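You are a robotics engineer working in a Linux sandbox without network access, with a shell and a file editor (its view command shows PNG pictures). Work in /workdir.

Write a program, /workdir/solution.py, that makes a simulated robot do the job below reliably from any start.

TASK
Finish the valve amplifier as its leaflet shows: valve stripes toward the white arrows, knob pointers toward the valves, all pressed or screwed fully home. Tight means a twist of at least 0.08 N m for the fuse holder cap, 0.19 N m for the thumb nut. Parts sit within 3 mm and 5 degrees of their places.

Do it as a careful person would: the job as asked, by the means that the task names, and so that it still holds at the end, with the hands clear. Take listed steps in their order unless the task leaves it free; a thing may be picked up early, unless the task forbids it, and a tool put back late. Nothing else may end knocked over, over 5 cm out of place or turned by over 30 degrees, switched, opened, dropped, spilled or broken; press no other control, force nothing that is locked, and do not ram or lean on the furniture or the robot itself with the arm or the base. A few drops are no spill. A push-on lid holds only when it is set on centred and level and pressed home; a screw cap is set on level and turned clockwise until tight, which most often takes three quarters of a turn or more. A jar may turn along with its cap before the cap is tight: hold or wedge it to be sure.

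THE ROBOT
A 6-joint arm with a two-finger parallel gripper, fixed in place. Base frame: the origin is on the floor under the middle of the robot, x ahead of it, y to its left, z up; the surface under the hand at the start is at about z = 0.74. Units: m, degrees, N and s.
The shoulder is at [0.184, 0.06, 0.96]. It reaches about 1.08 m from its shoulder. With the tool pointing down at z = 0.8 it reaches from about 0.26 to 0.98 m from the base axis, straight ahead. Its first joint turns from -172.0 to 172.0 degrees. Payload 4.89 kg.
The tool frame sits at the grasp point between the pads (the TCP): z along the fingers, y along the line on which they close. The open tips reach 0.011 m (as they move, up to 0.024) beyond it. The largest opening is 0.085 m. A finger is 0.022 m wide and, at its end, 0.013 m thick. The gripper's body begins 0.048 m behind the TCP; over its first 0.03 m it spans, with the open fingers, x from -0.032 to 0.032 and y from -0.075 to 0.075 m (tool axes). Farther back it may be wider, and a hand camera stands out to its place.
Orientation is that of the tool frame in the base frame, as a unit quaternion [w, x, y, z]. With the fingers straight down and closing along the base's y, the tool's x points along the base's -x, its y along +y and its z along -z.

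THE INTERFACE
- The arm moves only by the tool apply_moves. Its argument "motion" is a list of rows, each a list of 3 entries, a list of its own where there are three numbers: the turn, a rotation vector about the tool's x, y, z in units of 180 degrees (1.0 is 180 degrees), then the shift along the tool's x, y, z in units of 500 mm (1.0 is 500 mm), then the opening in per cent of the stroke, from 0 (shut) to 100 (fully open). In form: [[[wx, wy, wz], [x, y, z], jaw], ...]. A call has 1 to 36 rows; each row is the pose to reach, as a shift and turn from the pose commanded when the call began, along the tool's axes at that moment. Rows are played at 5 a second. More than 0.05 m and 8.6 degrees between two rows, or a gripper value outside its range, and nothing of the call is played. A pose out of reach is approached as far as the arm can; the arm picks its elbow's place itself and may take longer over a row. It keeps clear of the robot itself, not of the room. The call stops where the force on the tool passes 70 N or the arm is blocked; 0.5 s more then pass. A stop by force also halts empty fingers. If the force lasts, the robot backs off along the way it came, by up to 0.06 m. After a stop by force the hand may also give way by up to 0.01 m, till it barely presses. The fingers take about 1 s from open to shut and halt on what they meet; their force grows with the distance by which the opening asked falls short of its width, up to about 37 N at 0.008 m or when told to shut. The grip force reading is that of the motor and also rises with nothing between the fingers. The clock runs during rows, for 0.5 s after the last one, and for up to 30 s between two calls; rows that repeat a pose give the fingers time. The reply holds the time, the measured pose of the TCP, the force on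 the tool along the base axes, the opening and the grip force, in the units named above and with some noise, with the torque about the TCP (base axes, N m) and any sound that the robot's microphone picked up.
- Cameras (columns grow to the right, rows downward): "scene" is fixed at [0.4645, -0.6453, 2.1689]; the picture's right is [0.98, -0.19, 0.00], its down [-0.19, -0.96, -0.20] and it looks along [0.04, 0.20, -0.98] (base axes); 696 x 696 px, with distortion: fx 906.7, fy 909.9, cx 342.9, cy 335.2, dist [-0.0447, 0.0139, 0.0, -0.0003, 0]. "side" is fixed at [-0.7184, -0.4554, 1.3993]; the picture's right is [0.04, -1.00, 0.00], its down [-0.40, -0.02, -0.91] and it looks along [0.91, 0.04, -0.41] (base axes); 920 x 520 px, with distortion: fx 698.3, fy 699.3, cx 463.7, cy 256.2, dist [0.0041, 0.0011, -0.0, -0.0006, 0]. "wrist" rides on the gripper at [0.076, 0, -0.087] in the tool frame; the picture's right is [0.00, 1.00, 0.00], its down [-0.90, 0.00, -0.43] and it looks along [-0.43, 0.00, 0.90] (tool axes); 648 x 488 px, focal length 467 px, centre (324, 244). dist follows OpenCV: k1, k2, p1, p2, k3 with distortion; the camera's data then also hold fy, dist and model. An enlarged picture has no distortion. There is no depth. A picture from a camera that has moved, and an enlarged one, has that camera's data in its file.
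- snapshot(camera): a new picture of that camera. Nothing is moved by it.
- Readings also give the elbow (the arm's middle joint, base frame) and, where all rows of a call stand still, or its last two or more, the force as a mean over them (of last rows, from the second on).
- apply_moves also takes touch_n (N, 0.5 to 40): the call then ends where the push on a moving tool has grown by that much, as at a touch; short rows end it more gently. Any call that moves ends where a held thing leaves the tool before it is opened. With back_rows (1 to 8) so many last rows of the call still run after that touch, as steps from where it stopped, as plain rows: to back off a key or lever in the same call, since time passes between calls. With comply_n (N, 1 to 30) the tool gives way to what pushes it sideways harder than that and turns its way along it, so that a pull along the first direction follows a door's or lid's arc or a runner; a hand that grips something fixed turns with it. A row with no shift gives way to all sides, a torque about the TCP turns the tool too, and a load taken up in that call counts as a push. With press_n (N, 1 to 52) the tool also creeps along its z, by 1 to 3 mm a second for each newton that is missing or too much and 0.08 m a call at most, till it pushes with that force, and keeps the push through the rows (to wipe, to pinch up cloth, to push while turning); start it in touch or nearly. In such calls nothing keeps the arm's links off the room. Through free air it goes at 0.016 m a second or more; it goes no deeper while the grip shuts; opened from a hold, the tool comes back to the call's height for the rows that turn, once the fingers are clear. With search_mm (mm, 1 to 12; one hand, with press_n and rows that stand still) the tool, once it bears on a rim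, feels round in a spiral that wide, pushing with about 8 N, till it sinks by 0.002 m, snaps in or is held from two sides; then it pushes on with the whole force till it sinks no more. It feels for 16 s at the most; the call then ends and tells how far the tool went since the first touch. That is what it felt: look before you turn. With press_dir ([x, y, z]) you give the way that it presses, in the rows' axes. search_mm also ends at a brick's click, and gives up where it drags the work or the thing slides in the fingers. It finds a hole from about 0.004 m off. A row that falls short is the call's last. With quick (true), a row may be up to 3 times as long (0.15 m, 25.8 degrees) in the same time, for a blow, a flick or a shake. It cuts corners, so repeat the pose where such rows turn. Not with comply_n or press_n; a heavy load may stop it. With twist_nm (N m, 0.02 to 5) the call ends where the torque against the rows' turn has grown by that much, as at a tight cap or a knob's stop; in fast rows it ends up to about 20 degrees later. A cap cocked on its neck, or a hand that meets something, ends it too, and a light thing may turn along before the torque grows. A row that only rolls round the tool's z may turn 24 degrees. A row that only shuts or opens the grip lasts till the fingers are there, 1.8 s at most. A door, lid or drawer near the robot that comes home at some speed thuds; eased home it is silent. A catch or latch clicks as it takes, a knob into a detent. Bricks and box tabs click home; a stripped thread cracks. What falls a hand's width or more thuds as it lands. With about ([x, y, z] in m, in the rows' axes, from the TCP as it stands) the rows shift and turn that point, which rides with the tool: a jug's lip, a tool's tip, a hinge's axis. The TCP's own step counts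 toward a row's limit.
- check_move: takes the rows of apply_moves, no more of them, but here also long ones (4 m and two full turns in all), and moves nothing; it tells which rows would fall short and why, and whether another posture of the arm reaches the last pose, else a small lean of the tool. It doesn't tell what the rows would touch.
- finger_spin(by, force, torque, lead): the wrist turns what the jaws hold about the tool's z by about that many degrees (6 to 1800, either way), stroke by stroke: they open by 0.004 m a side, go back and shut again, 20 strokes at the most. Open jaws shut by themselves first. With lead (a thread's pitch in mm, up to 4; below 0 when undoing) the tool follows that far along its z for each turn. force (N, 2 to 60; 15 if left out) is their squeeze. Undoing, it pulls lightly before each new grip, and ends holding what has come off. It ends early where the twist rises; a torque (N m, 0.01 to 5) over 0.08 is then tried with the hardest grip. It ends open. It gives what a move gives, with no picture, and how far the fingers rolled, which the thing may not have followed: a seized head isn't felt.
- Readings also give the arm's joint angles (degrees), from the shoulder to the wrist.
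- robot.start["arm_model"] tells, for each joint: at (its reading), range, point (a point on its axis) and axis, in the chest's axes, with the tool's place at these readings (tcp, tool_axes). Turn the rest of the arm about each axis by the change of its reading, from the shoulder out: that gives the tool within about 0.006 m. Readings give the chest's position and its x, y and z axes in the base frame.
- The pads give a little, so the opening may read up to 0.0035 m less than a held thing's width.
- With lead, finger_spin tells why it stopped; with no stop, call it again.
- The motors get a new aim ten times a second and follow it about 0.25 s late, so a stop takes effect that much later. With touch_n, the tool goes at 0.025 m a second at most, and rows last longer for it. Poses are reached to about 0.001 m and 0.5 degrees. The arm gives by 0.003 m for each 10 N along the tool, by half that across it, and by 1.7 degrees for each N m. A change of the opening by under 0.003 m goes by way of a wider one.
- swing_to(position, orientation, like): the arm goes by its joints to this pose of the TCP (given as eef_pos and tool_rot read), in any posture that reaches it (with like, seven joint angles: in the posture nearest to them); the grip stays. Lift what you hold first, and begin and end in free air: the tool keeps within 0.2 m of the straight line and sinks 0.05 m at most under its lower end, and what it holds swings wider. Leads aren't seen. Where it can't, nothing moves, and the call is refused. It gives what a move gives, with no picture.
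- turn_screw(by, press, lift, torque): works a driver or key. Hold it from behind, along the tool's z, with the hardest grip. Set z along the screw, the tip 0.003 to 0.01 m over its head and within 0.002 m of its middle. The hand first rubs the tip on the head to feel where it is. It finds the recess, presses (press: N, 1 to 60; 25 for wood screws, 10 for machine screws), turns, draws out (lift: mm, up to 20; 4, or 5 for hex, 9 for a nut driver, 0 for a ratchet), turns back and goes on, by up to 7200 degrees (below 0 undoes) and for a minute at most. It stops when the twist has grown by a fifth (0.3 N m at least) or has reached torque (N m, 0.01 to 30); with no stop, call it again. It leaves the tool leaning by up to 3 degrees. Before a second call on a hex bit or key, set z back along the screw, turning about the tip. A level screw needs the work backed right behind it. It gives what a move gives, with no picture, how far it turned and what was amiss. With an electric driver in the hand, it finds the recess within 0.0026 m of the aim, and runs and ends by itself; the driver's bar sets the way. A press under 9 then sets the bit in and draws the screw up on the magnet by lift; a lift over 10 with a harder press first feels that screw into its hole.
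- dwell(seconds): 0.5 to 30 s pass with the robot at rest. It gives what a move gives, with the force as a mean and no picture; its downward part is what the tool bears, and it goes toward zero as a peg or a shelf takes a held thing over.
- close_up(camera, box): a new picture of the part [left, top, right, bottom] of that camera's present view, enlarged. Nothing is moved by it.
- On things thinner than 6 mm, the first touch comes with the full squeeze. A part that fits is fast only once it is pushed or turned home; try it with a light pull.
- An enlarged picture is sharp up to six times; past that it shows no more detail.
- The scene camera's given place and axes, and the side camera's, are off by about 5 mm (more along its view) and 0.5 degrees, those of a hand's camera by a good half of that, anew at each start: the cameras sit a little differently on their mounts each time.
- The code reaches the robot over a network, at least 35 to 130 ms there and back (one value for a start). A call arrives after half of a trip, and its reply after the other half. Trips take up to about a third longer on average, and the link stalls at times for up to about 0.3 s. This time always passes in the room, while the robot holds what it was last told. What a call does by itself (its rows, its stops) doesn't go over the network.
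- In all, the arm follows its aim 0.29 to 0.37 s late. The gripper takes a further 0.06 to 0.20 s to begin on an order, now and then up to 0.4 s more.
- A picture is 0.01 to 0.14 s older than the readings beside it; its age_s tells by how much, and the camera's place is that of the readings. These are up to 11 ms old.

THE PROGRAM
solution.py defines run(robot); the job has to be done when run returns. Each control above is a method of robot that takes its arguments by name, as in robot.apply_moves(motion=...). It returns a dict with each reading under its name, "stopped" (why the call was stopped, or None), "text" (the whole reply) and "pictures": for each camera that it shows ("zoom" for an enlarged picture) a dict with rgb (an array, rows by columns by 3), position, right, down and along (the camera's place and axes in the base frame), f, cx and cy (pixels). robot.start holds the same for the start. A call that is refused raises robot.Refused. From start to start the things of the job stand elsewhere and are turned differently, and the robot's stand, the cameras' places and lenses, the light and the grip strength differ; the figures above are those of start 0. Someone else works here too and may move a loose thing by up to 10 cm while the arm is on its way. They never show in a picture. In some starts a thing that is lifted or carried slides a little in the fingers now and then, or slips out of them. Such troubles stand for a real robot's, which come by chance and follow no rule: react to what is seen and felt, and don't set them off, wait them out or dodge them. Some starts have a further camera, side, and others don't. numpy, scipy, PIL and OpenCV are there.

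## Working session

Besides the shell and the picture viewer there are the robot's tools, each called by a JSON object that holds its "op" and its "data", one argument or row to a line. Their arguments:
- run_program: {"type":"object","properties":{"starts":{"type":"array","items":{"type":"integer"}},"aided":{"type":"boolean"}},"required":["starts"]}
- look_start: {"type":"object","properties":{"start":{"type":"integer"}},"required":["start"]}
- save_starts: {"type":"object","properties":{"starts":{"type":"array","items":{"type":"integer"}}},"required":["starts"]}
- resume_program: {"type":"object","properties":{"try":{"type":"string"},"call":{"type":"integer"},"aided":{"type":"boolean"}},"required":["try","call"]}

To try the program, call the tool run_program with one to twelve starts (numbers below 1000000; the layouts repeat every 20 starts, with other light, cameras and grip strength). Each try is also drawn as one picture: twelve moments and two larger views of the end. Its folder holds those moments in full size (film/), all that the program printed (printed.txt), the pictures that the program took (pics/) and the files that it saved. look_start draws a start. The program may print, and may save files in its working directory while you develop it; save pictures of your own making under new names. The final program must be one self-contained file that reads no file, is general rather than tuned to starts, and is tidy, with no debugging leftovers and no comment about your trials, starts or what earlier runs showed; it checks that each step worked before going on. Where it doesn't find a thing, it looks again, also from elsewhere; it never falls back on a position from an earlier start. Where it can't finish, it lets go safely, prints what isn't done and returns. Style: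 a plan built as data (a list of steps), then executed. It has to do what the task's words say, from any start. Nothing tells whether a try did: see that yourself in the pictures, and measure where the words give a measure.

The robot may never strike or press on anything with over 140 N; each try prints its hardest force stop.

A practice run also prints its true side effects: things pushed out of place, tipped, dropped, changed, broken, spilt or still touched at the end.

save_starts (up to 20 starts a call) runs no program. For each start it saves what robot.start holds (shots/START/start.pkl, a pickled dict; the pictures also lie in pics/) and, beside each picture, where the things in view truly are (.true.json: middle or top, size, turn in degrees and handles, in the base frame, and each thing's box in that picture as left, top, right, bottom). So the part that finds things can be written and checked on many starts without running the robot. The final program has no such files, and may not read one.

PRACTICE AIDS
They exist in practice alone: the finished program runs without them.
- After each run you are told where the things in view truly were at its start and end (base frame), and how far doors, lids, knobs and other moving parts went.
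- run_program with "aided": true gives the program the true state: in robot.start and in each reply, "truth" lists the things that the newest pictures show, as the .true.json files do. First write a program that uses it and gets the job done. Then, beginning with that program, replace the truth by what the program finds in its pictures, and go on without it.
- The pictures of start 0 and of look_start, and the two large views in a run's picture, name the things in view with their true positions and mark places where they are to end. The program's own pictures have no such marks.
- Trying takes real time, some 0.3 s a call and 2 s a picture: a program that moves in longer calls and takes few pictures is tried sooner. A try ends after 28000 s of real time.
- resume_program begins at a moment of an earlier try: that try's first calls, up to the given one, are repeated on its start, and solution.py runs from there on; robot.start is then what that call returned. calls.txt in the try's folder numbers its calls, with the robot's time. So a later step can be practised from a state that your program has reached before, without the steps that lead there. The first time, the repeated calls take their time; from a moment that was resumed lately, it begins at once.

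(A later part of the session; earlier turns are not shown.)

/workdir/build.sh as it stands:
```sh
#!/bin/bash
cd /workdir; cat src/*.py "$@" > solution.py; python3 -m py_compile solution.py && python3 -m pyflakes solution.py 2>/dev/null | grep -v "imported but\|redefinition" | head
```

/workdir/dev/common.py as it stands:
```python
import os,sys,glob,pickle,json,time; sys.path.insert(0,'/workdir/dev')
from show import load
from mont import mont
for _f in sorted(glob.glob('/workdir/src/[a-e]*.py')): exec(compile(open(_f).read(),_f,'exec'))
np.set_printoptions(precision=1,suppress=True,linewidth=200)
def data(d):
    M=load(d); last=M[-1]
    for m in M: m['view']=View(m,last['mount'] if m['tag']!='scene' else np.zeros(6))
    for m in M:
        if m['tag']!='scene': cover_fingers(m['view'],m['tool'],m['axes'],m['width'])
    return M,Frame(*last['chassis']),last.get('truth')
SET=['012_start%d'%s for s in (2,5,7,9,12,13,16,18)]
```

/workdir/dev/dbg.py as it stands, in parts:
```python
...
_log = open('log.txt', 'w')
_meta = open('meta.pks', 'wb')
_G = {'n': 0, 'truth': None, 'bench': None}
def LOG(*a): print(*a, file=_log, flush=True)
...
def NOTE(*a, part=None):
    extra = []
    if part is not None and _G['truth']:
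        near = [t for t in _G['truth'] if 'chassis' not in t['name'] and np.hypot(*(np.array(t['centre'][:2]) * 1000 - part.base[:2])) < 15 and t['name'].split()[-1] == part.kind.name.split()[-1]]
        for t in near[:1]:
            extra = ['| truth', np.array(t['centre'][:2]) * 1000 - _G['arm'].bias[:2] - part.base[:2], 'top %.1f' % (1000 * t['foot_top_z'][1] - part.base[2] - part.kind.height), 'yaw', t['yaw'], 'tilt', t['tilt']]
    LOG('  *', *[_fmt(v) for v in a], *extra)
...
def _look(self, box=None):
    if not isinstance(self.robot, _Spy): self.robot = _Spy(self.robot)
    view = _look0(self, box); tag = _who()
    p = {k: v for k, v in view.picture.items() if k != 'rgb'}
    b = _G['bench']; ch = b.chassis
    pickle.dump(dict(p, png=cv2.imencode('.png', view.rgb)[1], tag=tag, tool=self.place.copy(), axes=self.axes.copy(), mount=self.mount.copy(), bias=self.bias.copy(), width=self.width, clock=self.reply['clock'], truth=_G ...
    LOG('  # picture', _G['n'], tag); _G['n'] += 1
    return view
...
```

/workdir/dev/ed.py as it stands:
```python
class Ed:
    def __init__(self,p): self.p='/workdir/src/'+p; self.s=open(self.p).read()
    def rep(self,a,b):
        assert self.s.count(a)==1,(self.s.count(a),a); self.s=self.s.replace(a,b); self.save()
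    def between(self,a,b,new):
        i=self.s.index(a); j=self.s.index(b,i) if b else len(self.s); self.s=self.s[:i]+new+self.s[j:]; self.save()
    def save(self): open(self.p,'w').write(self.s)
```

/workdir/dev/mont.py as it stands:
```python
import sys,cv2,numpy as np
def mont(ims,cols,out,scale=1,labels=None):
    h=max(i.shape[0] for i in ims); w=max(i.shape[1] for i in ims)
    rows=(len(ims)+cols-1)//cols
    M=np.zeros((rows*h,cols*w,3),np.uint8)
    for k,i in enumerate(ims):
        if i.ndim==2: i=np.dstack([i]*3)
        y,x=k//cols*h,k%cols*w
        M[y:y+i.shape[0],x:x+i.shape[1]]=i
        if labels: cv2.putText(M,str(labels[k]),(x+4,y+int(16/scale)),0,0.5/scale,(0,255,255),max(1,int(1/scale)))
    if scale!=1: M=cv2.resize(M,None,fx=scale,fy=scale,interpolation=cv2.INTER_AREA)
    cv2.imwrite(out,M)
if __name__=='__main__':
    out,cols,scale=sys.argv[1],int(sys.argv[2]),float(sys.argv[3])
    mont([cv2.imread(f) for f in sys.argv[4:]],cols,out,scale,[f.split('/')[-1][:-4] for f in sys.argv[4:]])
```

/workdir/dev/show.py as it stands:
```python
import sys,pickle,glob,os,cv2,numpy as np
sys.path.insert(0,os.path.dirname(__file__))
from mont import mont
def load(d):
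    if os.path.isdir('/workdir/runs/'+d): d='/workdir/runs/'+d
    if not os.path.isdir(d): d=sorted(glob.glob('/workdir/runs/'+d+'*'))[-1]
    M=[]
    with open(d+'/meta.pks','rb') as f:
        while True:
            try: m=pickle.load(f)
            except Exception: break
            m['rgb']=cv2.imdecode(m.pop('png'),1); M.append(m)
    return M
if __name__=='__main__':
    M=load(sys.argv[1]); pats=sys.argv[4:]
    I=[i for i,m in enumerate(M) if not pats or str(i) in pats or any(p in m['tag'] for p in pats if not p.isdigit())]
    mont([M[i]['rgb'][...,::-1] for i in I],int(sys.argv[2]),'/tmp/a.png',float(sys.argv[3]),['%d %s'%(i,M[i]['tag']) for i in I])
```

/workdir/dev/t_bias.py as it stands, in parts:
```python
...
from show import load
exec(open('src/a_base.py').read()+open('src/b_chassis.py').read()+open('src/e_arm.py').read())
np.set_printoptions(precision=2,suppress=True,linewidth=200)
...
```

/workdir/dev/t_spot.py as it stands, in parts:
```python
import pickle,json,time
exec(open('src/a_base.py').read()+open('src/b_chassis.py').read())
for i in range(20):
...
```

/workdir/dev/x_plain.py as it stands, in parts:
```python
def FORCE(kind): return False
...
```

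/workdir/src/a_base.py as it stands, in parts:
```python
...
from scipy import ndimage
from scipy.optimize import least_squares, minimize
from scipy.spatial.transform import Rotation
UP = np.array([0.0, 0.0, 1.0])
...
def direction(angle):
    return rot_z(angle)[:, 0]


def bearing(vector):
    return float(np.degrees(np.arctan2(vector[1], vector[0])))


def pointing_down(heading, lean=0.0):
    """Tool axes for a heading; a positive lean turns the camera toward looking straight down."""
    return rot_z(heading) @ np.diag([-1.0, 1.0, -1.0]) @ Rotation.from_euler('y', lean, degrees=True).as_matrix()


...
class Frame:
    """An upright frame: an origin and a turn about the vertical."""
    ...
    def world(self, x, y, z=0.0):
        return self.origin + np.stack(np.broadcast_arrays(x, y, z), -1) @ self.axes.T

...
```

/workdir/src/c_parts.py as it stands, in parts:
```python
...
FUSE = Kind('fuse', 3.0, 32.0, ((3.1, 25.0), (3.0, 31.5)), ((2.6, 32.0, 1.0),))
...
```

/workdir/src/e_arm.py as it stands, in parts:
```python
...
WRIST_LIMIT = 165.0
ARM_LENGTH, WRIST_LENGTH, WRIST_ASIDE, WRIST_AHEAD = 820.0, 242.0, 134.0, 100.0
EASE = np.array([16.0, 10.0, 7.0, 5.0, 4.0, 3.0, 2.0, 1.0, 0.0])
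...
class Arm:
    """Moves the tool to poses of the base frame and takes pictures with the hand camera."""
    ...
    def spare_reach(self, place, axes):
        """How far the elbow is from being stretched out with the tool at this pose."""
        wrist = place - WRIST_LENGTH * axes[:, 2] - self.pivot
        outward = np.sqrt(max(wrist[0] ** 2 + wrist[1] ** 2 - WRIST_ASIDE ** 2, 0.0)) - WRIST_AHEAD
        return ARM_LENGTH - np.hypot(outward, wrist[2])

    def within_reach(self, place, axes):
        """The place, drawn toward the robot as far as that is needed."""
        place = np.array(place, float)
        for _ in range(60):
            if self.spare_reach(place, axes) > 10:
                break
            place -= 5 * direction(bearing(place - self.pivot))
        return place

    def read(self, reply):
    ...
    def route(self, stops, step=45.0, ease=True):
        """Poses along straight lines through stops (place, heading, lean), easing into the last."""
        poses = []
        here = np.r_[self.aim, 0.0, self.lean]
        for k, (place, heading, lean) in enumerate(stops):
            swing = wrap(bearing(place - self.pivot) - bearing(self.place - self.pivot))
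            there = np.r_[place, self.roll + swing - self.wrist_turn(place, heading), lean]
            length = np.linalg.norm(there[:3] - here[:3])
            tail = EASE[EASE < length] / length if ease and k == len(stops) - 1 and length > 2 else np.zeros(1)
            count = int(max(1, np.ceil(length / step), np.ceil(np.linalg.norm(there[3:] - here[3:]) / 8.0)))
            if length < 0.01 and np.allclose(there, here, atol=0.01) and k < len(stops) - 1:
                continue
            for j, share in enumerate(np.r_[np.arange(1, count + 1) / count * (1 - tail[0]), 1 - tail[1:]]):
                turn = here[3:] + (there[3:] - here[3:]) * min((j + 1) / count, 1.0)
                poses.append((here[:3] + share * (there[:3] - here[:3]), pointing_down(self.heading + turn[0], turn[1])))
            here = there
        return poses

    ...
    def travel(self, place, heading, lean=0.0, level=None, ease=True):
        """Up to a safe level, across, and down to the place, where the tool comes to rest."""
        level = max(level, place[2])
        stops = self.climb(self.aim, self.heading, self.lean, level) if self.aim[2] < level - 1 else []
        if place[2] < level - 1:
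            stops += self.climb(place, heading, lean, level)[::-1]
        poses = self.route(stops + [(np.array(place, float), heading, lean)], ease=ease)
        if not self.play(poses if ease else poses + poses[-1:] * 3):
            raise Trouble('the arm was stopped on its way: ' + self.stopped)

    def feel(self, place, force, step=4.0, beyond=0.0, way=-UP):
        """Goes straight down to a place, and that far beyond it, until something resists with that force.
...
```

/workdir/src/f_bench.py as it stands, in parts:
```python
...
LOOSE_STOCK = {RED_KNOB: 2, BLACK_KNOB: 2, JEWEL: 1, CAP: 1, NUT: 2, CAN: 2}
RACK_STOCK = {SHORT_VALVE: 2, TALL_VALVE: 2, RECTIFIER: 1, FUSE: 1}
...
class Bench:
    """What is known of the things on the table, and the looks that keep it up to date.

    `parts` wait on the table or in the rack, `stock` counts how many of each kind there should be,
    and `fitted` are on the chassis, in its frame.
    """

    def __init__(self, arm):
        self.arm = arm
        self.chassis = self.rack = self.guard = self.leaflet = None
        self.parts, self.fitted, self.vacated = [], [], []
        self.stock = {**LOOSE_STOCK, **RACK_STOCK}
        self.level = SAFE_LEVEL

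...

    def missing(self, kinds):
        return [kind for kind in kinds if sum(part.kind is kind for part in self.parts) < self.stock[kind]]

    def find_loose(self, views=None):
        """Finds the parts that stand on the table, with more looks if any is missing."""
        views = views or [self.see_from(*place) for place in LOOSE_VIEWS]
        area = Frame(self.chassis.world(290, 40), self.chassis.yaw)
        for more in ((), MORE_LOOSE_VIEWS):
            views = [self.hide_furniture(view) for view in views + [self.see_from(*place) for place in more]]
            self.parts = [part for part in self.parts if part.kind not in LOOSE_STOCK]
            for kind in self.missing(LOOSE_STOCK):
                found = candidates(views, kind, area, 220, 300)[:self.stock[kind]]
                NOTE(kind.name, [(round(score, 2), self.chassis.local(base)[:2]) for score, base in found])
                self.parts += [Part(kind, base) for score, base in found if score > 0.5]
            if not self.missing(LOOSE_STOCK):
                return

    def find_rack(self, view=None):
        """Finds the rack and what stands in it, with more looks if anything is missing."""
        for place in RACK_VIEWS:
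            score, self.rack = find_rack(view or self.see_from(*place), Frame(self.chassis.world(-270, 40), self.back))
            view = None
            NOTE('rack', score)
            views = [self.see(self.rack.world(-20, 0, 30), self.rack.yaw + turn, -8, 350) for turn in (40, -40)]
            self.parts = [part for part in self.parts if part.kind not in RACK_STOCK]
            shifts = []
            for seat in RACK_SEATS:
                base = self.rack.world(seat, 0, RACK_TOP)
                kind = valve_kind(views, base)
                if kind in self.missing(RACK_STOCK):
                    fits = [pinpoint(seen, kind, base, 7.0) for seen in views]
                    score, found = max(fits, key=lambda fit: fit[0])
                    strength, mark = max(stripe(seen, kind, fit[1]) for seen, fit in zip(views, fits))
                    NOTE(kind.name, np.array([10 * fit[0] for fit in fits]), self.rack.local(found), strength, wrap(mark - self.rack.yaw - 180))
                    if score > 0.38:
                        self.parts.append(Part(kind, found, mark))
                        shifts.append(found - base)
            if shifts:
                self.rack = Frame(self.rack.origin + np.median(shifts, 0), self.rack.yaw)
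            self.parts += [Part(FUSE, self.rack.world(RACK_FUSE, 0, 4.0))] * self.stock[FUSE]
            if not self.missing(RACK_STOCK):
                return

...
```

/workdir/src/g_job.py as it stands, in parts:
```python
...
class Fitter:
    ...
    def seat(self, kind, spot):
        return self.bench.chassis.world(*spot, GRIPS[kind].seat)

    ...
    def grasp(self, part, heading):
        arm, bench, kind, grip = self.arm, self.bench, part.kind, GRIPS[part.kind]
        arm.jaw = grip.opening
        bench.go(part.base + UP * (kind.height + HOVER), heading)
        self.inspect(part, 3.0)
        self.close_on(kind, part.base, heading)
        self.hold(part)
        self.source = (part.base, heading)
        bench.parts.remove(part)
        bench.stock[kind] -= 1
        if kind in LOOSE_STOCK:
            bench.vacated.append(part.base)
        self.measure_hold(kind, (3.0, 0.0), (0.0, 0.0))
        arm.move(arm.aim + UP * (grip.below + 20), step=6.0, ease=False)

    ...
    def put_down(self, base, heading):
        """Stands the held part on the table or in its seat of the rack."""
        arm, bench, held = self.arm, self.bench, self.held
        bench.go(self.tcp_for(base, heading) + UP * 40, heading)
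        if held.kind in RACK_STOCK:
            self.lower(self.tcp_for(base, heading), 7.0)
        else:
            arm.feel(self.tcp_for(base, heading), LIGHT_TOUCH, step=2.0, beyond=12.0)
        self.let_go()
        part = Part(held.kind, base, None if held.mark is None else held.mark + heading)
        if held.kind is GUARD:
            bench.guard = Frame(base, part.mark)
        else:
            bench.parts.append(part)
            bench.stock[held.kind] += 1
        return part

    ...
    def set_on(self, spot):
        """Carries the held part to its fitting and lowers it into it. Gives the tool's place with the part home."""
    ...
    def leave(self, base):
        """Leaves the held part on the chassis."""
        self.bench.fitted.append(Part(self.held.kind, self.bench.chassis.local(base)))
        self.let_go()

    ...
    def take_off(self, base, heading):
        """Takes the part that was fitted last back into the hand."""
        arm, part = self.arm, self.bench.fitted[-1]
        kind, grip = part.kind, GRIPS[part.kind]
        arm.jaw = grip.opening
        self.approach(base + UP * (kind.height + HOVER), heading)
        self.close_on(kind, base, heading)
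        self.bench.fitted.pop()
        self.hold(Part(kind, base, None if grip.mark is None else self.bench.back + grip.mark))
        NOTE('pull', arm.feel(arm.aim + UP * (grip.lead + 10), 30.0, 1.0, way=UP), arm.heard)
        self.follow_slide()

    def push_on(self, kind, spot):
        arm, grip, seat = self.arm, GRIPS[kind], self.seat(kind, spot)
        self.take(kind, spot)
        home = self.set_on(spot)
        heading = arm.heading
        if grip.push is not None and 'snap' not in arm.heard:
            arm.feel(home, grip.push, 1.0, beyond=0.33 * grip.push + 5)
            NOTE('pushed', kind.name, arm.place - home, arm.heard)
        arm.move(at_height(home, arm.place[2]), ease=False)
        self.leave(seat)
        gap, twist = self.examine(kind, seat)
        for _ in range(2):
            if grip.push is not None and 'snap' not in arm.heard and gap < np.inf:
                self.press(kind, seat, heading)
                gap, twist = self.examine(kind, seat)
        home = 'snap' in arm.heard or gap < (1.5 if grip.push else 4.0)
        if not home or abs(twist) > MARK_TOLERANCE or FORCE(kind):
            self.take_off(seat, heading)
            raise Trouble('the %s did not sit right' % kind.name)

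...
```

```bash
cd /workdir && grep -n -B3 -A1 "left the tool" runs/*/log.txt | cut -c1-260 | head -90
```

```text
runs/014_start9/log.txt-354-  # picture 71 look_at<measure_hold<grasp<take
runs/014_start9/log.txt-355-  * hold thumb nut 0.58 [ -0.   -0.  -28.9] [0.3 0.1 0. ]
runs/014_start9/log.txt-356-move<grasp<take t 629.2 [207.3 178.   49.5] h -0.3 F [ 0.   0.7 -0.9] Tz -0.02 w 26.0 28.7 
runs/014_start9/log.txt:357:travel<go<bring t 632.5 [150.   -2.5 247.3] h -0.3 F [0.5 0.5 0.4] Tz 0.04 w 0.2 23.4 ['heard: thud', 'stopped in row 13: the held thing left the tool; the commanded pose is now the measured one']
runs/014_start9/log.txt-358-Traceback (most recent call last):
--
runs/014_start9/log.txt-367-    ~~~~~~~~~~~~~~~^^^^^^^^^^^^^^^^^^^^^^^^^^^^^^^^^^^^^^^^^^^^^^^^^^^^^
runs/014_start9/log.txt-368-  File "solution.py", line 794, in travel
runs/014_start9/log.txt-369-    raise Trouble('the arm was stopped on its way: ' + self.stopped)
runs/014_start9/log.txt:370:<run_path>.Trouble: the arm was stopped on its way: stopped in row 13: the held thing left the tool; the commanded pose is now the measured one
runs/014_start9/log.txt-371-
--
runs/015_start0/log.txt-950-settle<set_guard t 1346.4 [-381.   -72.1   22.9] h 15.4 F [ 0.9  0.1 -1.4] Tz 0.01 w 66.3 0.0 
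runs/015_start0/log.txt-951-set_jaw<set_guard t 1348.2 [-380.9  -72.    23. ] h 15.2 F [0. 0. 0.] Tz -0.04 w 54.1 35.8 
runs/015_start0/log.txt-952-move<set_guard t 1350.3 [-381.8  -73.    52.8] h 15.2 F [ 0.4 -0.3 -1.7] Tz 0.0 w 54.1 36.5 
runs/015_start0/log.txt:953:travel<go<set_guard t 1354.2 [-53.1 -10.3 299.2] h 80.1 F [0.4 1.4 1.2] Tz 0.0 w 28.6 0.9 ['stopped in row 17: the held thing left the tool; the commanded pose is now the measured one']
runs/015_start0/log.txt-954-!! SLIP set_guard 
--
runs/016_start0/log.txt-779-  # picture 101 see<see_from<check_chassis<set_on
runs/016_start0/log.txt-780-  * panel 0.39 [ 0.3 -0.   0. ]
runs/016_start0/log.txt-781-  * chassis anew 0.12 [48.6  2.4  0. ] 1.35
runs/016_start0/log.txt:782:travel<go<see t 1223.6 [-11.    0.4 363.4] h -9.8 F [0.  0.5 0. ] Tz 0.04 w 13.2 0.8 ['heard: thud', 'stopped in row 8: the held thing left the tool; the commanded pose is now the measured one']
runs/016_start0/log.txt-783-!! SLIP lay_on valve guard
--
runs/020_start49/log.txt-729-feel<close_on<take_guard t 986.0 [-372.5  140.6   22.4] h -12.2 F [ 0.7 -0.1  1.1] Tz 0.01 w 66.0 0.1 
runs/020_start49/log.txt-730-set_jaw<close_on<take_guard t 988.2 [-372.5  140.6   22.6] h -12.2 F [ 0.5 -0.4  0.3] Tz -0.02 w 53.7 30.9 
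runs/020_start49/log.txt-731-move<take_guard<lay_on t 990.1 [-372.7  140.6   53.2] h -12.2 F [ 0.1  0.1 -0.6] Tz 0.02 w 53.7 30.6 
runs/020_start49/log.txt:732:travel<go<set_on t 992.2 [-351.   132.7  242. ] h -16.5 F [-0.2  1.1 -2.9] Tz 0.01 w 0.1 24.8 ['stopped in row 8: the held thing left the tool; the commanded pose is now the measured one']
runs/020_start49/log.txt-733-  * !! the part slipped out of the fingers
--
runs/021_start0/log.txt-526-settle<close_on<take_guard t 676.0 [-380.7  -72.5   21.8] h 15.1 F [ 0.3 -0.2  0.9] Tz 0.02 w 66.2 0.0 
runs/021_start0/log.txt-527-set_jaw<close_on<take_guard t 677.8 [-380.7  -72.5   22. ] h 15.1 F [0.  0.1 0.4] Tz -0.03 w 54.1 36.5 
runs/021_start0/log.txt-528-move<take_guard<drop t 679.8 [-380.3  -73.2   52.5] h 15.1 F [ 0.4  0.7 -2.8] Tz 0.01 w 54.1 36.1 
runs/021_start0/log.txt:529:drop<_run_code t 681.9 [-351.7  -65.3  242.9] h 20.7 F [ 0.3  2.7 -1.3] Tz -0.03 w 0.0 27.9 ['stopped in row 8: the held thing left the tool; the commanded pose is now the measured one']
runs/021_start0/log.txt-530-drop<_run_code t 685.5 [-356.9  -65.   244.9] h 19.3 F [-0.1  0.5  0. ] Tz 0.02 w 0.0 27.8 
--
runs/021_start3/log.txt-253-  * hold rectifier valve 0.59 [ -0.   -0.  -67.1] [0.  0.3 0. ] | truth [ 0.2 -0.3] top -0.2 yaw -63.0 tilt 0
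runs/021_start3/log.txt-254-  * mark 0.43 -124.58 -124.27
runs/021_start3/log.txt-255-move<grasp<take t 336.5 [-267.5  132.8  118.8] h -20.8 F [-0.2 -0.5 -0.6] Tz 0.02 w 39.6 20.8 
runs/021_start3/log.txt:256:drop<_run_code t 338.6 [-223.2  117.9  301.9] h -25.0 F [-0.8 -2.8 -0.6] Tz 0.0 w 0.1 16.8 ['heard: thud', 'stopped in row 8: the held thing left the tool; the commanded pose is now the measured one']
runs/021_start3/log.txt-257-drop<_run_code t 342.1 [-226.6  118.   301.8] h -24.8 F [-0.3  0.5 -0.5] Tz 0.02 w 0.1 17.2 
--
runs/022_start10/log.txt-865-travel<go t 1169.2 [-301.2   28.    90.2] h -7.2 F [-0.1 -0.3  0.3] Tz -0.01 w 85.2 0.1 
runs/022_start10/log.txt-866-feel t 1173.1 [-301.4   29.1   31. ] h -7.2 F [ 0.1 -0.6  0.7] Tz -0.04 w 85.2 0.0 
runs/022_start10/log.txt-867-set_jaw t 1175.2 [-299.3   30.1   42.6] h -6.9 F [-6.2 -4.7 26.1] Tz 0.18 w 37.2 19.9 
runs/022_start10/log.txt:868:move t 1177.2 [-301.4   28.5   61.1] h -7.2 F [-0.2  0.5  0.1] Tz 0.04 w 0.1 17.8 ['stopped in row 8: the held thing left the tool; the commanded pose is now the measured one']
--
runs/022_start7/log.txt-268-  # picture 48 look_at<measure_hold<grasp<take
runs/022_start7/log.txt-269-  * hold shield can 0.42 [ -0.4  -0.  -72.9] [ 0.1 -0.   0. ] | truth [0.3 0.2] top -0.0 yaw -128.0 tilt 0
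runs/022_start7/log.txt-270-move<grasp<take t 345.2 [257.8 175.5  92.7] h -0.1 F [0.3 0.3 0.1] Tz 0.01 w 37.8 23.0 
runs/022_start7/log.txt:271:travel<go<set_on t 347.8 [188.  143.  294.3] h 17.3 F [ 0.1 -0.7 -1.7] Tz 0.03 w 0.0 18.3 ['heard: thud', 'stopped in row 9: the held thing left the tool; the commanded pose is now the measured one']
runs/022_start7/log.txt-272-  * !! the part slipped out of the fingers
--
runs/022_start8/log.txt-878-travel<go t 1301.6 [-296.5    4.2   91.1] h 16.8 F [-0.3  0.9 -0.5] Tz 0.02 w 85.4 0.1 
runs/022_start8/log.txt-879-feel t 1305.5 [-296.8    3.7   31.2] h 16.8 F [ 0.1 -0.2  0.5] Tz -0.02 w 85.4 0.0 
runs/022_start8/log.txt-880-set_jaw t 1307.7 [-294.9    7.1   42.9] h 16.8 F [-7.9 -6.5 25.6] Tz -0.07 w 35.8 32.5 
runs/022_start8/log.txt:881:move t 1309.5 [-297.1    4.7   57.9] h 17.0 F [-0.7 -0.3  0.5] Tz -0.01 w 0.1 20.8 ['stopped in row 6: the held thing left the tool; the commanded pose is now the measured one']
```

```bash
cd /workdir && python3 - <<'E'
import pickle,numpy as np
np.set_printoptions(precision=4,suppress=True,linewidth=200)
for s in (0,4,11):
    d=pickle.load(open(f'shots/{s}/start.pkl','rb'))
    m=d['arm_model']
    print(s,d['chest position'],d['chest axes'])
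    for k in m: print(' ',k,np.array(m[k]).tolist())
E
cat dev/t_leaf3.py | head -30; cat shots/0/pics/000_scene.true.json | head -c 1500
```

```text
0 [-0.0, 0.0, 0.96] [[1.0, 0.0, 0.0], [0.0, 1.0, 0.0], [0.0, 0.0, 1.0]]
  at [-64.26, 4.1, 0.0, 99.53, 103.63, 90.0, -64.26]
  range [[-170.0, 170.0], [-95.0, 112.0], [0.0, 0.0], [2.0, 164.0], [-66.0, 273.0], [-170.0, 170.0], [-175.0, 175.0]]
  point [[0.06, 0.0, 0.0], [0.1843, 0.0599, 0.0], [0.1843, 0.0599, 0.0], [0.0795, -0.0243, 0.4239], [0.245, -0.3675, 0.3315], [0.3594, -0.3123, 0.3315], [0.4028, -0.4024, 0.2316]]
  axis [[0.0, 0.0, 1.0], [0.9008, 0.4343, 0.0], [0.0, 0.0, 0.0], [0.9008, 0.4343, 0.0], [-0.9008, -0.4343, 0.0], [-0.4343, 0.9008, -0.0001], [0.0001, -0.0001, -1.0]]
  slides [False, False, False, False, False, False, False]
  tcp [0.4028, -0.4024, 0.0895]
  tool_axes [[-1.0, 0.0001, -0.0001], [0.0, 1.0, -0.0001], [0.0001, -0.0001, -1.0]]
4 [-0.0, 0.0, 0.96] [[1.0, 0.0, 0.0], [0.0, 1.0, 0.0], [0.0, 0.0, 1.0]]
  at [-78.2, 11.73, 0.0, 82.77, 94.5, 90.0, -78.2]
  range [[-170.0, 170.0], [-95.0, 112.0], [0.0, 0.0], [2.0, 164.0], [-66.0, 273.0], [-170.0, 170.0], [-175.0, 175.0]]
  point [[0.06, 0.0, 0.0], [0.1951, 0.0282, 0.0], [0.1951, 0.0282, 0.0], [0.0845, -0.0831, 0.4161], [0.1644, -0.4657, 0.3854], [0.2887, -0.4397, 0.3854], [0.3092, -0.5376, 0.2854]]
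  axis [[0.0, 0.0, 1.0], [0.9789, 0.2044, 0.0], [0.0, 0.0, 0.0], [0.9789, 0.2044, 0.0], [-0.9789, -0.2044, 0.0], [-0.2044, 0.9789, -0.0001], [0.0001, -0.0001, -1.0]]
  slides [False, False, False, False, False, False, False]
  tcp [0.3092, -0.5376, 0.1434]
  tool_axes [[-1.0, 0.0, -0.0001], [0.0, 1.0, -0.0001], [0.0001, -0.0001, -1.0]]
11 [-0.0, -0.0, 0.96] [[1.0, 0.0, 0.0], [0.0, 1.0, 0.0], [0.0, 0.0, 1.0]]
  at [-72.32, -11.13, 0.0, 104.68, 93.55, 90.0, -72.32]
  range [[-170.0, 170.0], [-95.0, 112.0], [0.0, 0.0], [2.0, 164.0], [-66.0, 273.0], [-170.0, 170.0], [-175.0, 175.0]]
  point [[0.06, 0.0, 0.0], [0.1915, 0.0419, 0.0], [0.1915, 0.0419, 0.0], [0.0418, 0.0803, 0.417], [0.1606, -0.2925, 0.3928], [0.2816, -0.2539, 0.3928], [0.3119, -0.3492, 0.2928]]
  axis [[0.0, 0.0, 1.0], [0.9528, 0.3036, 0.0], [0.0, 0.0, 0.0], [0.9528, 0.3036, 0.0], [-0.9528, -0.3036, 0.0], [-0.3036, 0.9528, 0.0], [0.0, 0.0, -1.0]]
  slides [False, False, False, False, False, False, False]
  tcp [0.3119, -0.3492, 0.1507]
  tool_axes [[-1.0, 0.0, 0.0], [0.0, 1.0, 0.0], [0.0, 0.0, -1.0]]
from common import *
import re
out=[];names=[]
for d in sorted(glob.glob('/workdir/runs/01[56]_start*')):
    d=os.path.basename(d)
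    try: M,ch,truth=data(d)
    except Exception as e: print(d,e); continue
    views=[m['view'] for m in M[:16]]
    # best: the view seeing most of the sheet
    sc,lf=find_leaflet(views[9:14],ch)
    x,s=np.meshgrid(np.arange(-210,210,1.0),np.arange(297,0,-1.0))
    P=lf.world(*np.moveaxis(leaflet_points(x,s),-1,0))
    v=max(views,key=lambda v:v.sees(P).mean())
    print(d,round(sc,2),round(v.sees(P).mean(),2))
    out.append(v.colours(P).astype(np.uint8)[...,::-1]);names.append(d)
mont(out,4,'/tmp/a.png',1.0,names)
{"time_s": 0.0, "things": [{"name": "amplifier chassis", "centre": [0.527, -0.407, 0.841], "size": [0.36, 0.19, 0.203], "yaw": -147.0, "tilt": 0, "foot_top_z": [0.74, 0.943], "box": [218, 237, 468, 484]}, {"name": "fuse", "centre": [0.571, -0.081, 0.76], "size": [0.006, 0.006, 0.032], "yaw": -133.0, "tilt": 0, "foot_top_z": [0.744, 0.776], "box": [328, 160, 332, 168]}, {"name": "valve guard", "centre": [0.802, -0.134, 0.747], "size": [0.336, 0.054, 0.014], "yaw": -41.0, "tilt": 0, "foot_top_z": [0.74, 0.754], "box": [376, 110, 569, 234]}, {"name": "short preamp valve", "centre": [0.608, -0.117, 0.785], "size": [0.03, 0.03, 0.077], "yaw": -118.0, "tilt": 0, "foot_top_z": [0.747, 0.824], "box": [348, 160, 366, 190]}, {"name": "valve shield can", "centre": [0.42, -0.634, 0.782], "size": [0.04, 0.038, 0.084], "yaw": -123.0, "tilt": 0, "foot_top_z": [0.74, 0.824], "box": [289, 504, 318, 531]}, {"name": "short preamp valve", "centre": [0.69, -0.194, 0.785], "size": [0.03, 0.03, 0.077], "yaw": -153.0, "tilt": 0, "foot_top_z": [0.747, 0.824], "box": [406, 195, 427, 224]}, {"name": "valve shield can", "centre": [0.386, -0.705, 0.782], "size": [0.04, 0.038, 0.084], "yaw": -139.0, "tilt": 0, "foot_top_z": [0.74, 0.824], "box": [276, 555, 304, 585]}, {"name": "tall power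 valve", "centre": [0.649, -0.155, 0.796], "size": [0.032, 0.032, 0.099], "yaw": -158.0, "tilt": 0, "foot_top_z": [0.747, 0.846], "box": [376, 172, 398, 207]}, {"name": "tall power valve", "centre": [0.771, -0.271, 0.796]
```

```bash
cd /workdir/dev && python3 - <<'E'
from ed import Ed
e=Ed('e_arm.py')
e.rep("""        outward = np.sqrt(max(wrist[0] ** 2 + wrist[1] ** 2 - WRIST_ASIDE ** 2, 0.0)) - WRIST_AHEAD
        return ARM_LENGTH - np.hypot(outward, wrist[2])
""","""        aside = direction(bearing(wrist) + np.degrees(np.arccos(WRIST_ASIDE / max(np.hypot(*wrist[:2]), WRIST_ASIDE))))
        ahead = np.cross(axes[:, 2], aside)
        return ARM_LENGTH - np.linalg.norm(wrist - WRIST_ASIDE * aside - WRIST_AHEAD * ahead / max(np.linalg.norm(ahead), 1e-6))
""")
e.rep("820.0, 242.0, 134.0, 100.0","817.0, 242.0, 134.0, 100.0")
e=Ed('f_bench.py')
e.rep("""    `parts` wait on the table or in the rack, `stock` counts how many of each kind there should be,
    and `fitted` are on the chassis, in its frame.
""","""    `parts` wait on the table or in the rack; `fitted` are on the chassis, in its frame.
""")
e.rep("        self.stock = {**LOOSE_STOCK, **RACK_STOCK}\n","")
e.rep("""    def missing(self, kinds):
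        return [kind for kind in kinds if sum(part.kind is kind for part in self.parts) < self.stock[kind]]
""","""    def stock(self, kind):
        \"\"\"How many parts of a kind are still to be fitted.\"\"\"
        return {**LOOSE_STOCK, **RACK_STOCK}[kind] - sum(part.kind is kind for part in self.fitted)

    def missing(self, kinds):
        return [kind for kind in kinds if sum(part.kind is kind for part in self.parts) < self.stock(kind)]
""")
e.rep("[:self.stock[kind]]","[:self.stock(kind)]")
e.rep("* self.stock[FUSE]","* self.stock(FUSE)")
e=Ed('g_job.py')
e.rep("        bench.stock[kind] -= 1\n","")
e.rep("            bench.stock[held.kind] += 1\n","")
E
cd /workdir; grep -n "stock" src/*.py | grep -v STOCK | head; python3 - <<'E'
import re,sys,glob,pickle,json
sys.path.insert(0,'/workdir/dev')
from common import *
import common
# check the reach model on out-of-reach stops
for run,s in (('022_start11',11),('022_start13',13),('022_start14',14),('021_start4',4)):
    L=open(f'/workdir/runs/{run}/calls.txt').read().split('\n')
    print(run,L[5][:200],len(L))
E
```

```text
src/f_bench.py:156:    def stock(self, kind):
src/f_bench.py:161:        return [kind for kind in kinds if sum(part.kind is kind for part in self.parts) < self.stock(kind)]
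src/f_bench.py:171:                found = candidates(views, kind, area, 220, 300)[:self.stock(kind)]
src/f_bench.py:199:            self.parts += [Part(FUSE, self.rack.world(RACK_FUSE, 0, 4.0))] * self.stock(FUSE)
022_start11 6 15.7 s snapshot 656
022_start13 6 17.5 s snapshot 590
022_start14 6 16.6 s snapshot 567
021_start4 6 17.4 s snapshot 479
```

```bash
cd /workdir; python3 - <<'E'
import re,sys,glob,pickle,json
sys.path.insert(0,'/workdir/dev')
from common import *
class R: pass
for s,p in ((11,[-184.5,33.4,450.6]),(13,[-177.4,47.6,451.2]),(14,[-188.8,64.7,449.1]),(4,[-0.3,125.6,342.4])):
    r=R(); r.start=pickle.load(open(f'shots/{s}/start.pkl','rb'))
    t=[t for t in json.load(open(f'shots/{s}/pics/000_scene.true.json'))['things'] if 'chassis' in t['name']][0]
    a=Arm(r)
    for turn in (0,90,180,270):
        ch=Frame([1000*t['centre'][0],1000*t['centre'][1],740],t['yaw']+turn); ch=Frame(ch.world(0,-6),ch.yaw)
        print(s,turn,round(a.spare_reach(ch.world(*p),pointing_down(ch.yaw+90,20)),1),end=' | ')
    print()
E
```

```text
11 0 -0.4 | 11 90 242.6 | 11 180 243.3 | 11 270 0.5 | 
13 0 0.4 | 13 90 205.0 | 13 180 315.4 | 13 270 78.9 | 
14 0 0.3 | 14 90 258.7 | 14 180 269.2 | 14 270 7.4 | 
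4 0 1.3 | 4 90 153.0 | 4 180 377.0 | 4 270 178.8 | 
```

```bash
cd /workdir; for d in runs/021_* runs/022_*; do echo "== $d"; grep -v "^\. " $d/printed.txt | cut -c1-150; done; ls -la runs/022_start7
```

```text
== runs/021_start0
tall valve from [ 52.   0. 306.] -> tall powe [100.  31.  78.] tilt 90 yaw -90
rectifier valve from [-266.  -30.  156.] -> bulbous r [-202.   -3.   18.] tilt 88 yaw 171
shield can from [214. 135. 215.] -> valve shi [156. 144.  19.] tilt 90 yaw 80
failed black knob Trouble('the black knob is not where it was seen')
red knob from [ 155. -164.  175.] -> pointer k [ 179. -136.   12.] tilt 90 yaw 83
red knob from [ 155. -164.  175.] -> pointer k [ 355. -135.    9.] tilt 0 yaw 42
failed lamp jewel Trouble('the fingers met something beside the lamp jewel')
fuse from [135. -57. 267.] -> fuse [220. -61.   3.] tilt 90 yaw 7
fuse holder cap from [175. -33. 258.] -> fuse hold [204. -24.  15.] tilt 0 yaw -62
valve guard from [-76. -15. 246.] -> valve gua [-409.  -78.    7.] tilt 0 yaw 112
== runs/021_start1
short valve from [-213.  -25.  288.] -> short pre [-201.  -17.   15.] tilt 91 yaw 0
shield can from [-72.  13. 296.] -> valve shi [-211.   19.   43.] tilt 95 yaw 144
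red knob from [ 203. -164.  216.] -> pointer k [ 256. -165.    9.] tilt 180 yaw -161
red knob from [ 203. -164.  216.] -> pointer k [ 268. -137.    9.] tilt 0 yaw 4
failed red knob Trouble('the fingers met something beside the red knob')
fuse from [-81. -72. 267.] -> fuse [-162.  -87.    3.] tilt 90 yaw -128
fuse holder cap from [356. -30. 137.] -> fuse hold [373. -14.  11.] tilt 90 yaw -51
valve guard from [-115.   37.  246.] -> valve gua [-208.  137.   27.] tilt 0 yaw 33
== runs/021_start2
short valve from [-305.   83.  251.] -> short pre [-304.   84.   45.] tilt 0 yaw 2
tall valve from [-247.   25.  306.] -> tall powe [-227.   59.   16.] tilt 90 yaw -123
rectifier valve from [-108.   68.  302.] -> bulbous r [ -2. -69.  80.] tilt 88 yaw -173
failed black knob Trouble('the fingers met something beside the black knob')
failed red knob Trouble('the fingers met something beside the red knob')
fuse from [-83. -66. 267.] -> fuse [-123.  -30.   65.] tilt 90 yaw -136
fuse holder cap from [251.  72. 258.] -> fuse hold [251.  77.  15.] tilt 0 yaw 5
== runs/021_start3
short valve from [-52.  -0. 288.] -> short pre [ 23. -26.  81.] tilt 79 yaw 156
failed tall valve Trouble('the fingers missed the tall valve')
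rectifier valve from [ 63.  15. 302.] -> tall powe [-14. -40.  79.] tilt 91 yaw 27
rectifier valve from [ 63.  15. 302.] -> bulbous r [-97. 195.  19.] tilt 85 yaw 65
shield can from [ 88. 111. 296.] -> valve shi [107. 205.  42.] tilt 180 yaw -20
black knob from [297. -58. 256.] -> pointer k [224. -10.   9.] tilt 0 yaw -14
failed black knob Trouble('the black knob is not where it was seen')
red knob from [326.  29. 216.] -> pointer k [321.  24.  12.] tilt 90 yaw -16
red knob from [326.  29. 216.] -> pointer k [ 140. -133.    9.] tilt 0 yaw 4
lamp jewel from [ 82. -57. 253.] -> lamp jewe [ 63. -60.  72.] tilt 0 yaw 70
fuse from [-250.  -86.  267.] -> fuse [-309. -104.    3.] tilt 90 yaw 139
fuse holder cap from [222. -25. 258.] -> fuse hold [ 245. -119.   11.] tilt 90 yaw -168
valve guard from [-310.  -26.  246.] -> valve gua [-333.  -24.   17.] tilt 23 yaw 80
== runs/021_start4
failed short valve Trouble('the arm was stopped on its way: out of reach, approached as far as the 
short valve from [-199.   11.  288.] -> short pre [-217.  -84.   35.] tilt 91 yaw -56
short valve from [-199.   11.  288.] -> short pre [-196.   11.   45.] tilt 4 yaw -18
tall valve from [-237.  125.  159.] -> tall powe [-194.  122.   31.] tilt 115 yaw 156
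shield can from [-104.    0.  296.] -> valve shi [-156.  -42.   81.] tilt 90 yaw 128
failed red knob Trouble('the fingers met something beside the red knob')
black knob from [ 226. -188.   94.] -> pointer k [ 240. -214.   12.] tilt 90 yaw 25
black knob from [ 226. -188.   94.] -> pointer k [-122.  -70.   73.] tilt 8 yaw -5
red knob from [ 153. -136.  216.] -> pointer k [ 113. -166.   14.] tilt 127 yaw 107
fuse from [ 12. -88. 267.] -> fuse [ 39. -83.  65.] tilt 90 yaw 103
fuse holder cap from [344. -36. 258.] -> fuse hold [ 432. -758. -729.] tilt 90 yaw -82
valve guard from [-158.   12.  246.] -> valve gua [-324.   53.   20.] tilt 173 yaw 39
failed thumb nut Trouble('the arm was stopped on its way: out of reach, approached as far as the 
failed thumb nut Trouble('the fingers met something beside the thumb nut')
== runs/021_start5
tall valve from [-279.   26.  159.] -> tall powe [-279.   26.   56.] tilt 0 yaw -32
rectifier valve from [ 63.  15. 302.] -> bulbous r [ 71. -45.  84.] tilt 82 yaw 167
shield can from [-22.  21. 296.] -> valve shi [-31.  35. 108.] tilt 32 yaw -32
black knob from [ 300. -190.  175.] -> pointer k [ 335. -121.    9.] tilt 0 yaw -44
red knob from [ 221. -174.  134.] -> pointer k [ 223. -168.    9.] tilt 0 yaw 26
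failed lamp jewel Trouble('the fingers met something beside the lamp jewel')
fuse from [-76. -69. 267.] -> fuse [-75. -79.  65.] tilt 90 yaw -116
fuse holder cap from [228. -55. 258.] -> fuse hold [217. -58.  15.] tilt 0 yaw -69
valve guard from [-156.   38.  246.] -> valve gua [-226.    8.   72.] tilt 24 yaw 31
== runs/022_start10
[-197.   14.  246.] -> [-227.  -12.   70.] tilt 24 yaw 40
   left 0.4 width 56.0
[-282.   21.  246.] -> [-302.   27.   17.] tilt 23 yaw 83
   left -0.8 width 37.2
failed the part slipped out of the fingers
== runs/022_start11
short valve: the short valve did not sit right
rectifier valve: the rectifier valve did not sit right
Traceback (most recent call last):
  File "solution.py", line 1725, in run
    bench.see_from(*v)
    ~~~~~~~~~~~~~~^^^^
  File "solution.py", line 957, in see_from
    return self.see(self.chassis.world(x, y), self.back + turn, lean, distance)
           ~~~~~~~~^^^^^^^^^^^^^^^^^^^^^^^^^^^^^^^^^^^^^^^^^^^^^^^^^^^^^^^^^^^^
  File "solution.py", line 953, in see
    self.face(target, heading, lean, distance)
    ~~~~~~~~~^^^^^^^^^^^^^^^^^^^^^^^^^^^^^^^^^
  File "solution.py", line 950, in face
    self.go(place, heading + roll - np.clip(roll, -WRIST_LIMIT, WRIST_LIMIT), lean, ease=False)
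    ~~~~~~~^^^^^^^^^^^^^^^^^^^^^^^^^^^^^^^^^^^^^^^^^^^^^^^^^^^^^^^^^^^^^^^^^^^^^^^^^^^^^^^^^^^^
  File "solution.py", line 942, in go
    self.arm.travel(place, heading, lean, self.table + self.level, ease)
    ~~~~~~~~~~~~~~~^^^^^^^^^^^^^^^^^^^^^^^^^^^^^^^^^^^^^^^^^^^^^^^^^^^^^
  File "solution.py", line 815, in travel
    raise Trouble('the arm was stopped on its way: ' + self.stopped)
<run_path>.Trouble: the arm was stopped on its way: out of reach, approached as far as the arm can: row 3 (row 3: joint 3 at its end (1 is at the shou
== runs/022_start13
black knob: the black knob is not where it was seen
Traceback (most recent call last):
  File "solution.py", line 1725, in run
    bench.see_from(*v)
    ~~~~~~~~~~~~~~^^^^
  File "solution.py", line 957, in see_from
    return self.see(self.chassis.world(x, y), self.back + turn, lean, distance)
           ~~~~~~~~^^^^^^^^^^^^^^^^^^^^^^^^^^^^^^^^^^^^^^^^^^^^^^^^^^^^^^^^^^^^
  File "solution.py", line 953, in see
    self.face(target, heading, lean, distance)
    ~~~~~~~~~^^^^^^^^^^^^^^^^^^^^^^^^^^^^^^^^^
  File "solution.py", line 950, in face
    self.go(place, heading + roll - np.clip(roll, -WRIST_LIMIT, WRIST_LIMIT), lean, ease=False)
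    ~~~~~~~^^^^^^^^^^^^^^^^^^^^^^^^^^^^^^^^^^^^^^^^^^^^^^^^^^^^^^^^^^^^^^^^^^^^^^^^^^^^^^^^^^^^
  File "solution.py", line 942, in go
    self.arm.travel(place, heading, lean, self.table + self.level, ease)
    ~~~~~~~~~~~~~~~^^^^^^^^^^^^^^^^^^^^^^^^^^^^^^^^^^^^^^^^^^^^^^^^^^^^^
  File "solution.py", line 815, in travel
    raise Trouble('the arm was stopped on its way: ' + self.stopped)
<run_path>.Trouble: the arm was stopped on its way: out of reach, approached as far as the arm can: row 3 (row 3: joint 3 at its end (1 is at the shou
== runs/022_start14
shield can: the shield can is not where it was seen
red knob: the red knob is not where it was seen
Traceback (most recent call last):
  File "solution.py", line 1725, in run
    bench.see_from(*v)
    ~~~~~~~~~~~~~~^^^^
  File "solution.py", line 957, in see_from
    return self.see(self.chassis.world(x, y), self.back + turn, lean, distance)
           ~~~~~~~~^^^^^^^^^^^^^^^^^^^^^^^^^^^^^^^^^^^^^^^^^^^^^^^^^^^^^^^^^^^^
  File "solution.py", line 953, in see
    self.face(target, heading, lean, distance)
    ~~~~~~~~~^^^^^^^^^^^^^^^^^^^^^^^^^^^^^^^^^
  File "solution.py", line 950, in face
    self.go(place, heading + roll - np.clip(roll, -WRIST_LIMIT, WRIST_LIMIT), lean, ease=False)
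    ~~~~~~~^^^^^^^^^^^^^^^^^^^^^^^^^^^^^^^^^^^^^^^^^^^^^^^^^^^^^^^^^^^^^^^^^^^^^^^^^^^^^^^^^^^^
  File "solution.py", line 942, in go
    self.arm.travel(place, heading, lean, self.table + self.level, ease)
    ~~~~~~~~~~~~~~~^^^^^^^^^^^^^^^^^^^^^^^^^^^^^^^^^^^^^^^^^^^^^^^^^^^^^
  File "solution.py", line 815, in travel
    raise Trouble('the arm was stopped on its way: ' + self.stopped)
<run_path>.Trouble: the arm was stopped on its way: out of reach, approached as far as the arm can: row 3 (row 3: joint 3 at its end (1 is at the shou
== runs/022_start7
shield can: the part slipped out of the fingers
shield can: no shield can was found
shield can: no shield can was found
shield can: no shield can was found
shield can: no shield can was found
shield can: no shield can was found
shield can: no shield can was found
Traceback (most recent call last):
  File "solution.py", line 1718, in run
    for action, kind, spot, _ in PLAN[:14]: carry_out(f, action, kind, spot)
                                            ~~~~~~~~~^^^^^^^^^^^^^^^^^^^^^^^
  File "solution.py", line 1631, in carry_out
    raise Trouble('the %s could not be fitted' % kind.name)
<run_path>.Trouble: the shield can could not be fitted
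== runs/022_start8
[-286.   14.  246.] -> [-340.  -13.    7.] tilt 0 yaw 91
   left 1.8 width 54.4
[-191.   10.  246.] -> [-270.    4.   27.] tilt 0 yaw 108
   left 2.6 width 54.0
[-349.   17.  246.] -> [-361.   15.    7.] tilt 0 yaw 94
   left 0.6 width 53.9
[-285.   15.  246.] -> [-298.    6.   17.] tilt 23 yaw 107
   left -0.4 width 35.8
failed the part slipped out of the fingers
total 34880
drwxr-xr-x  2 agent agent     4096 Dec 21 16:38 .
drwxr-xr-x 84 agent agent     4096 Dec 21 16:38 ..
-rw-r--r--  1 agent agent     5995 Jan  1  1970 calls.txt
-rw-r--r--  1 agent agent  1305678 Jan  1  1970 film.png
-rw-r--r--  1 agent agent    32542 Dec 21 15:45 log.txt
-rw-r--r--  1 agent agent 34264722 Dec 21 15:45 meta.pks
-rw-r--r--  1 agent agent      871 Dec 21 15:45 printed.txt
-rw-r--r--  1 agent agent    87301 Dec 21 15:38 solution.py
```

```bash
cd /workdir/dev && python3 - <<'E'
from ed import Ed
e=Ed('a_base.py')
e.rep("from scipy.optimize import least_squares, minimize","from scipy.optimize import least_squares")
e=Ed('e_arm.py')
e.rep("""        poses = self.route(stops + [(np.array(place, float), heading, lean)], ease=ease)
        if not self.play""","""        poses = []
        for there, axes in self.route(stops + [(np.array(place, float), heading, lean)], ease=ease):
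            there = self.within_reach(there, axes) if there[2] > level - 1 else there
            here = poses[-1][0] if poses else self.aim
            poses += [((here + there) / 2, axes)] * (np.linalg.norm(there - here) > 49) + [(there, axes)]
        if not self.play""")
e.rep("if self.spare_reach(place, axes) > 10:","if self.spare_reach(place, axes) >= 10:")
e=Ed('g_job.py')
e.rep("""        NOTE('pull', arm.feel(arm.aim + UP * (grip.lead + 10), 30.0, 1.0, way=UP), arm.heard)
""","""        arm.feel(arm.aim + UP * (grip.lead + 10), 30.0, 1.0, way=UP)
""")
e.rep("""        self.set_on(spot)
        heading = self.arm.heading
        self.leave(seat.origin)""","""        self.set_on(spot)
        self.leave(seat.origin)""")
E
python3 - <<'E'
s=open('/workdir/dev/dbg.py').read()
s=s.replace("_meta = open('meta.pks', 'wb')\n","")
s=s.replace("    pickle.dump(dict(p, png","    _meta = open('meta%02d.pks' % (_G['n'] // 50), 'ab')\n    pickle.dump(dict(p, png").replace("_meta); _meta.flush()","_meta); _meta.close()")
open('/workdir/dev/dbg.py','w').write(s)
s=open('/workdir/dev/show.py').read()
s=s.replace("""    with open(d+'/meta.pks','rb') as f:
        while True:""","""    for name in sorted(glob.glob(d+'/meta*.pks')):
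        f=open(name,'rb')
        while True:""")
open('/workdir/dev/show.py','w').write(s)
E
cat > /workdir/final.sh <<'E'
#!/bin/bash
# builds the final, hook-free solution.py
cd /workdir
cat src/*.py | grep -v '^ *NOTE(' | sed 's/ or FORCE(kind)//' > solution.py
python3 -m py_compile solution.py && (python3 -m pyflakes solution.py 2>/dev/null; grep -n "NOTE\|FORCE" solution.py; wc -l solution.py)
E
chmod +x /workdir/final.sh; cd /workdir; ./final.sh; python3 -c "import pyflakes" ; ./build.sh dev/dbg.py dev/x_plain.py
```

```text
1628 solution.pyTraceback (most recent call last):
  File "<string>", line 1, in <module>
    import pyflakes
ModuleNotFoundError: No module named 'pyflakes'
```

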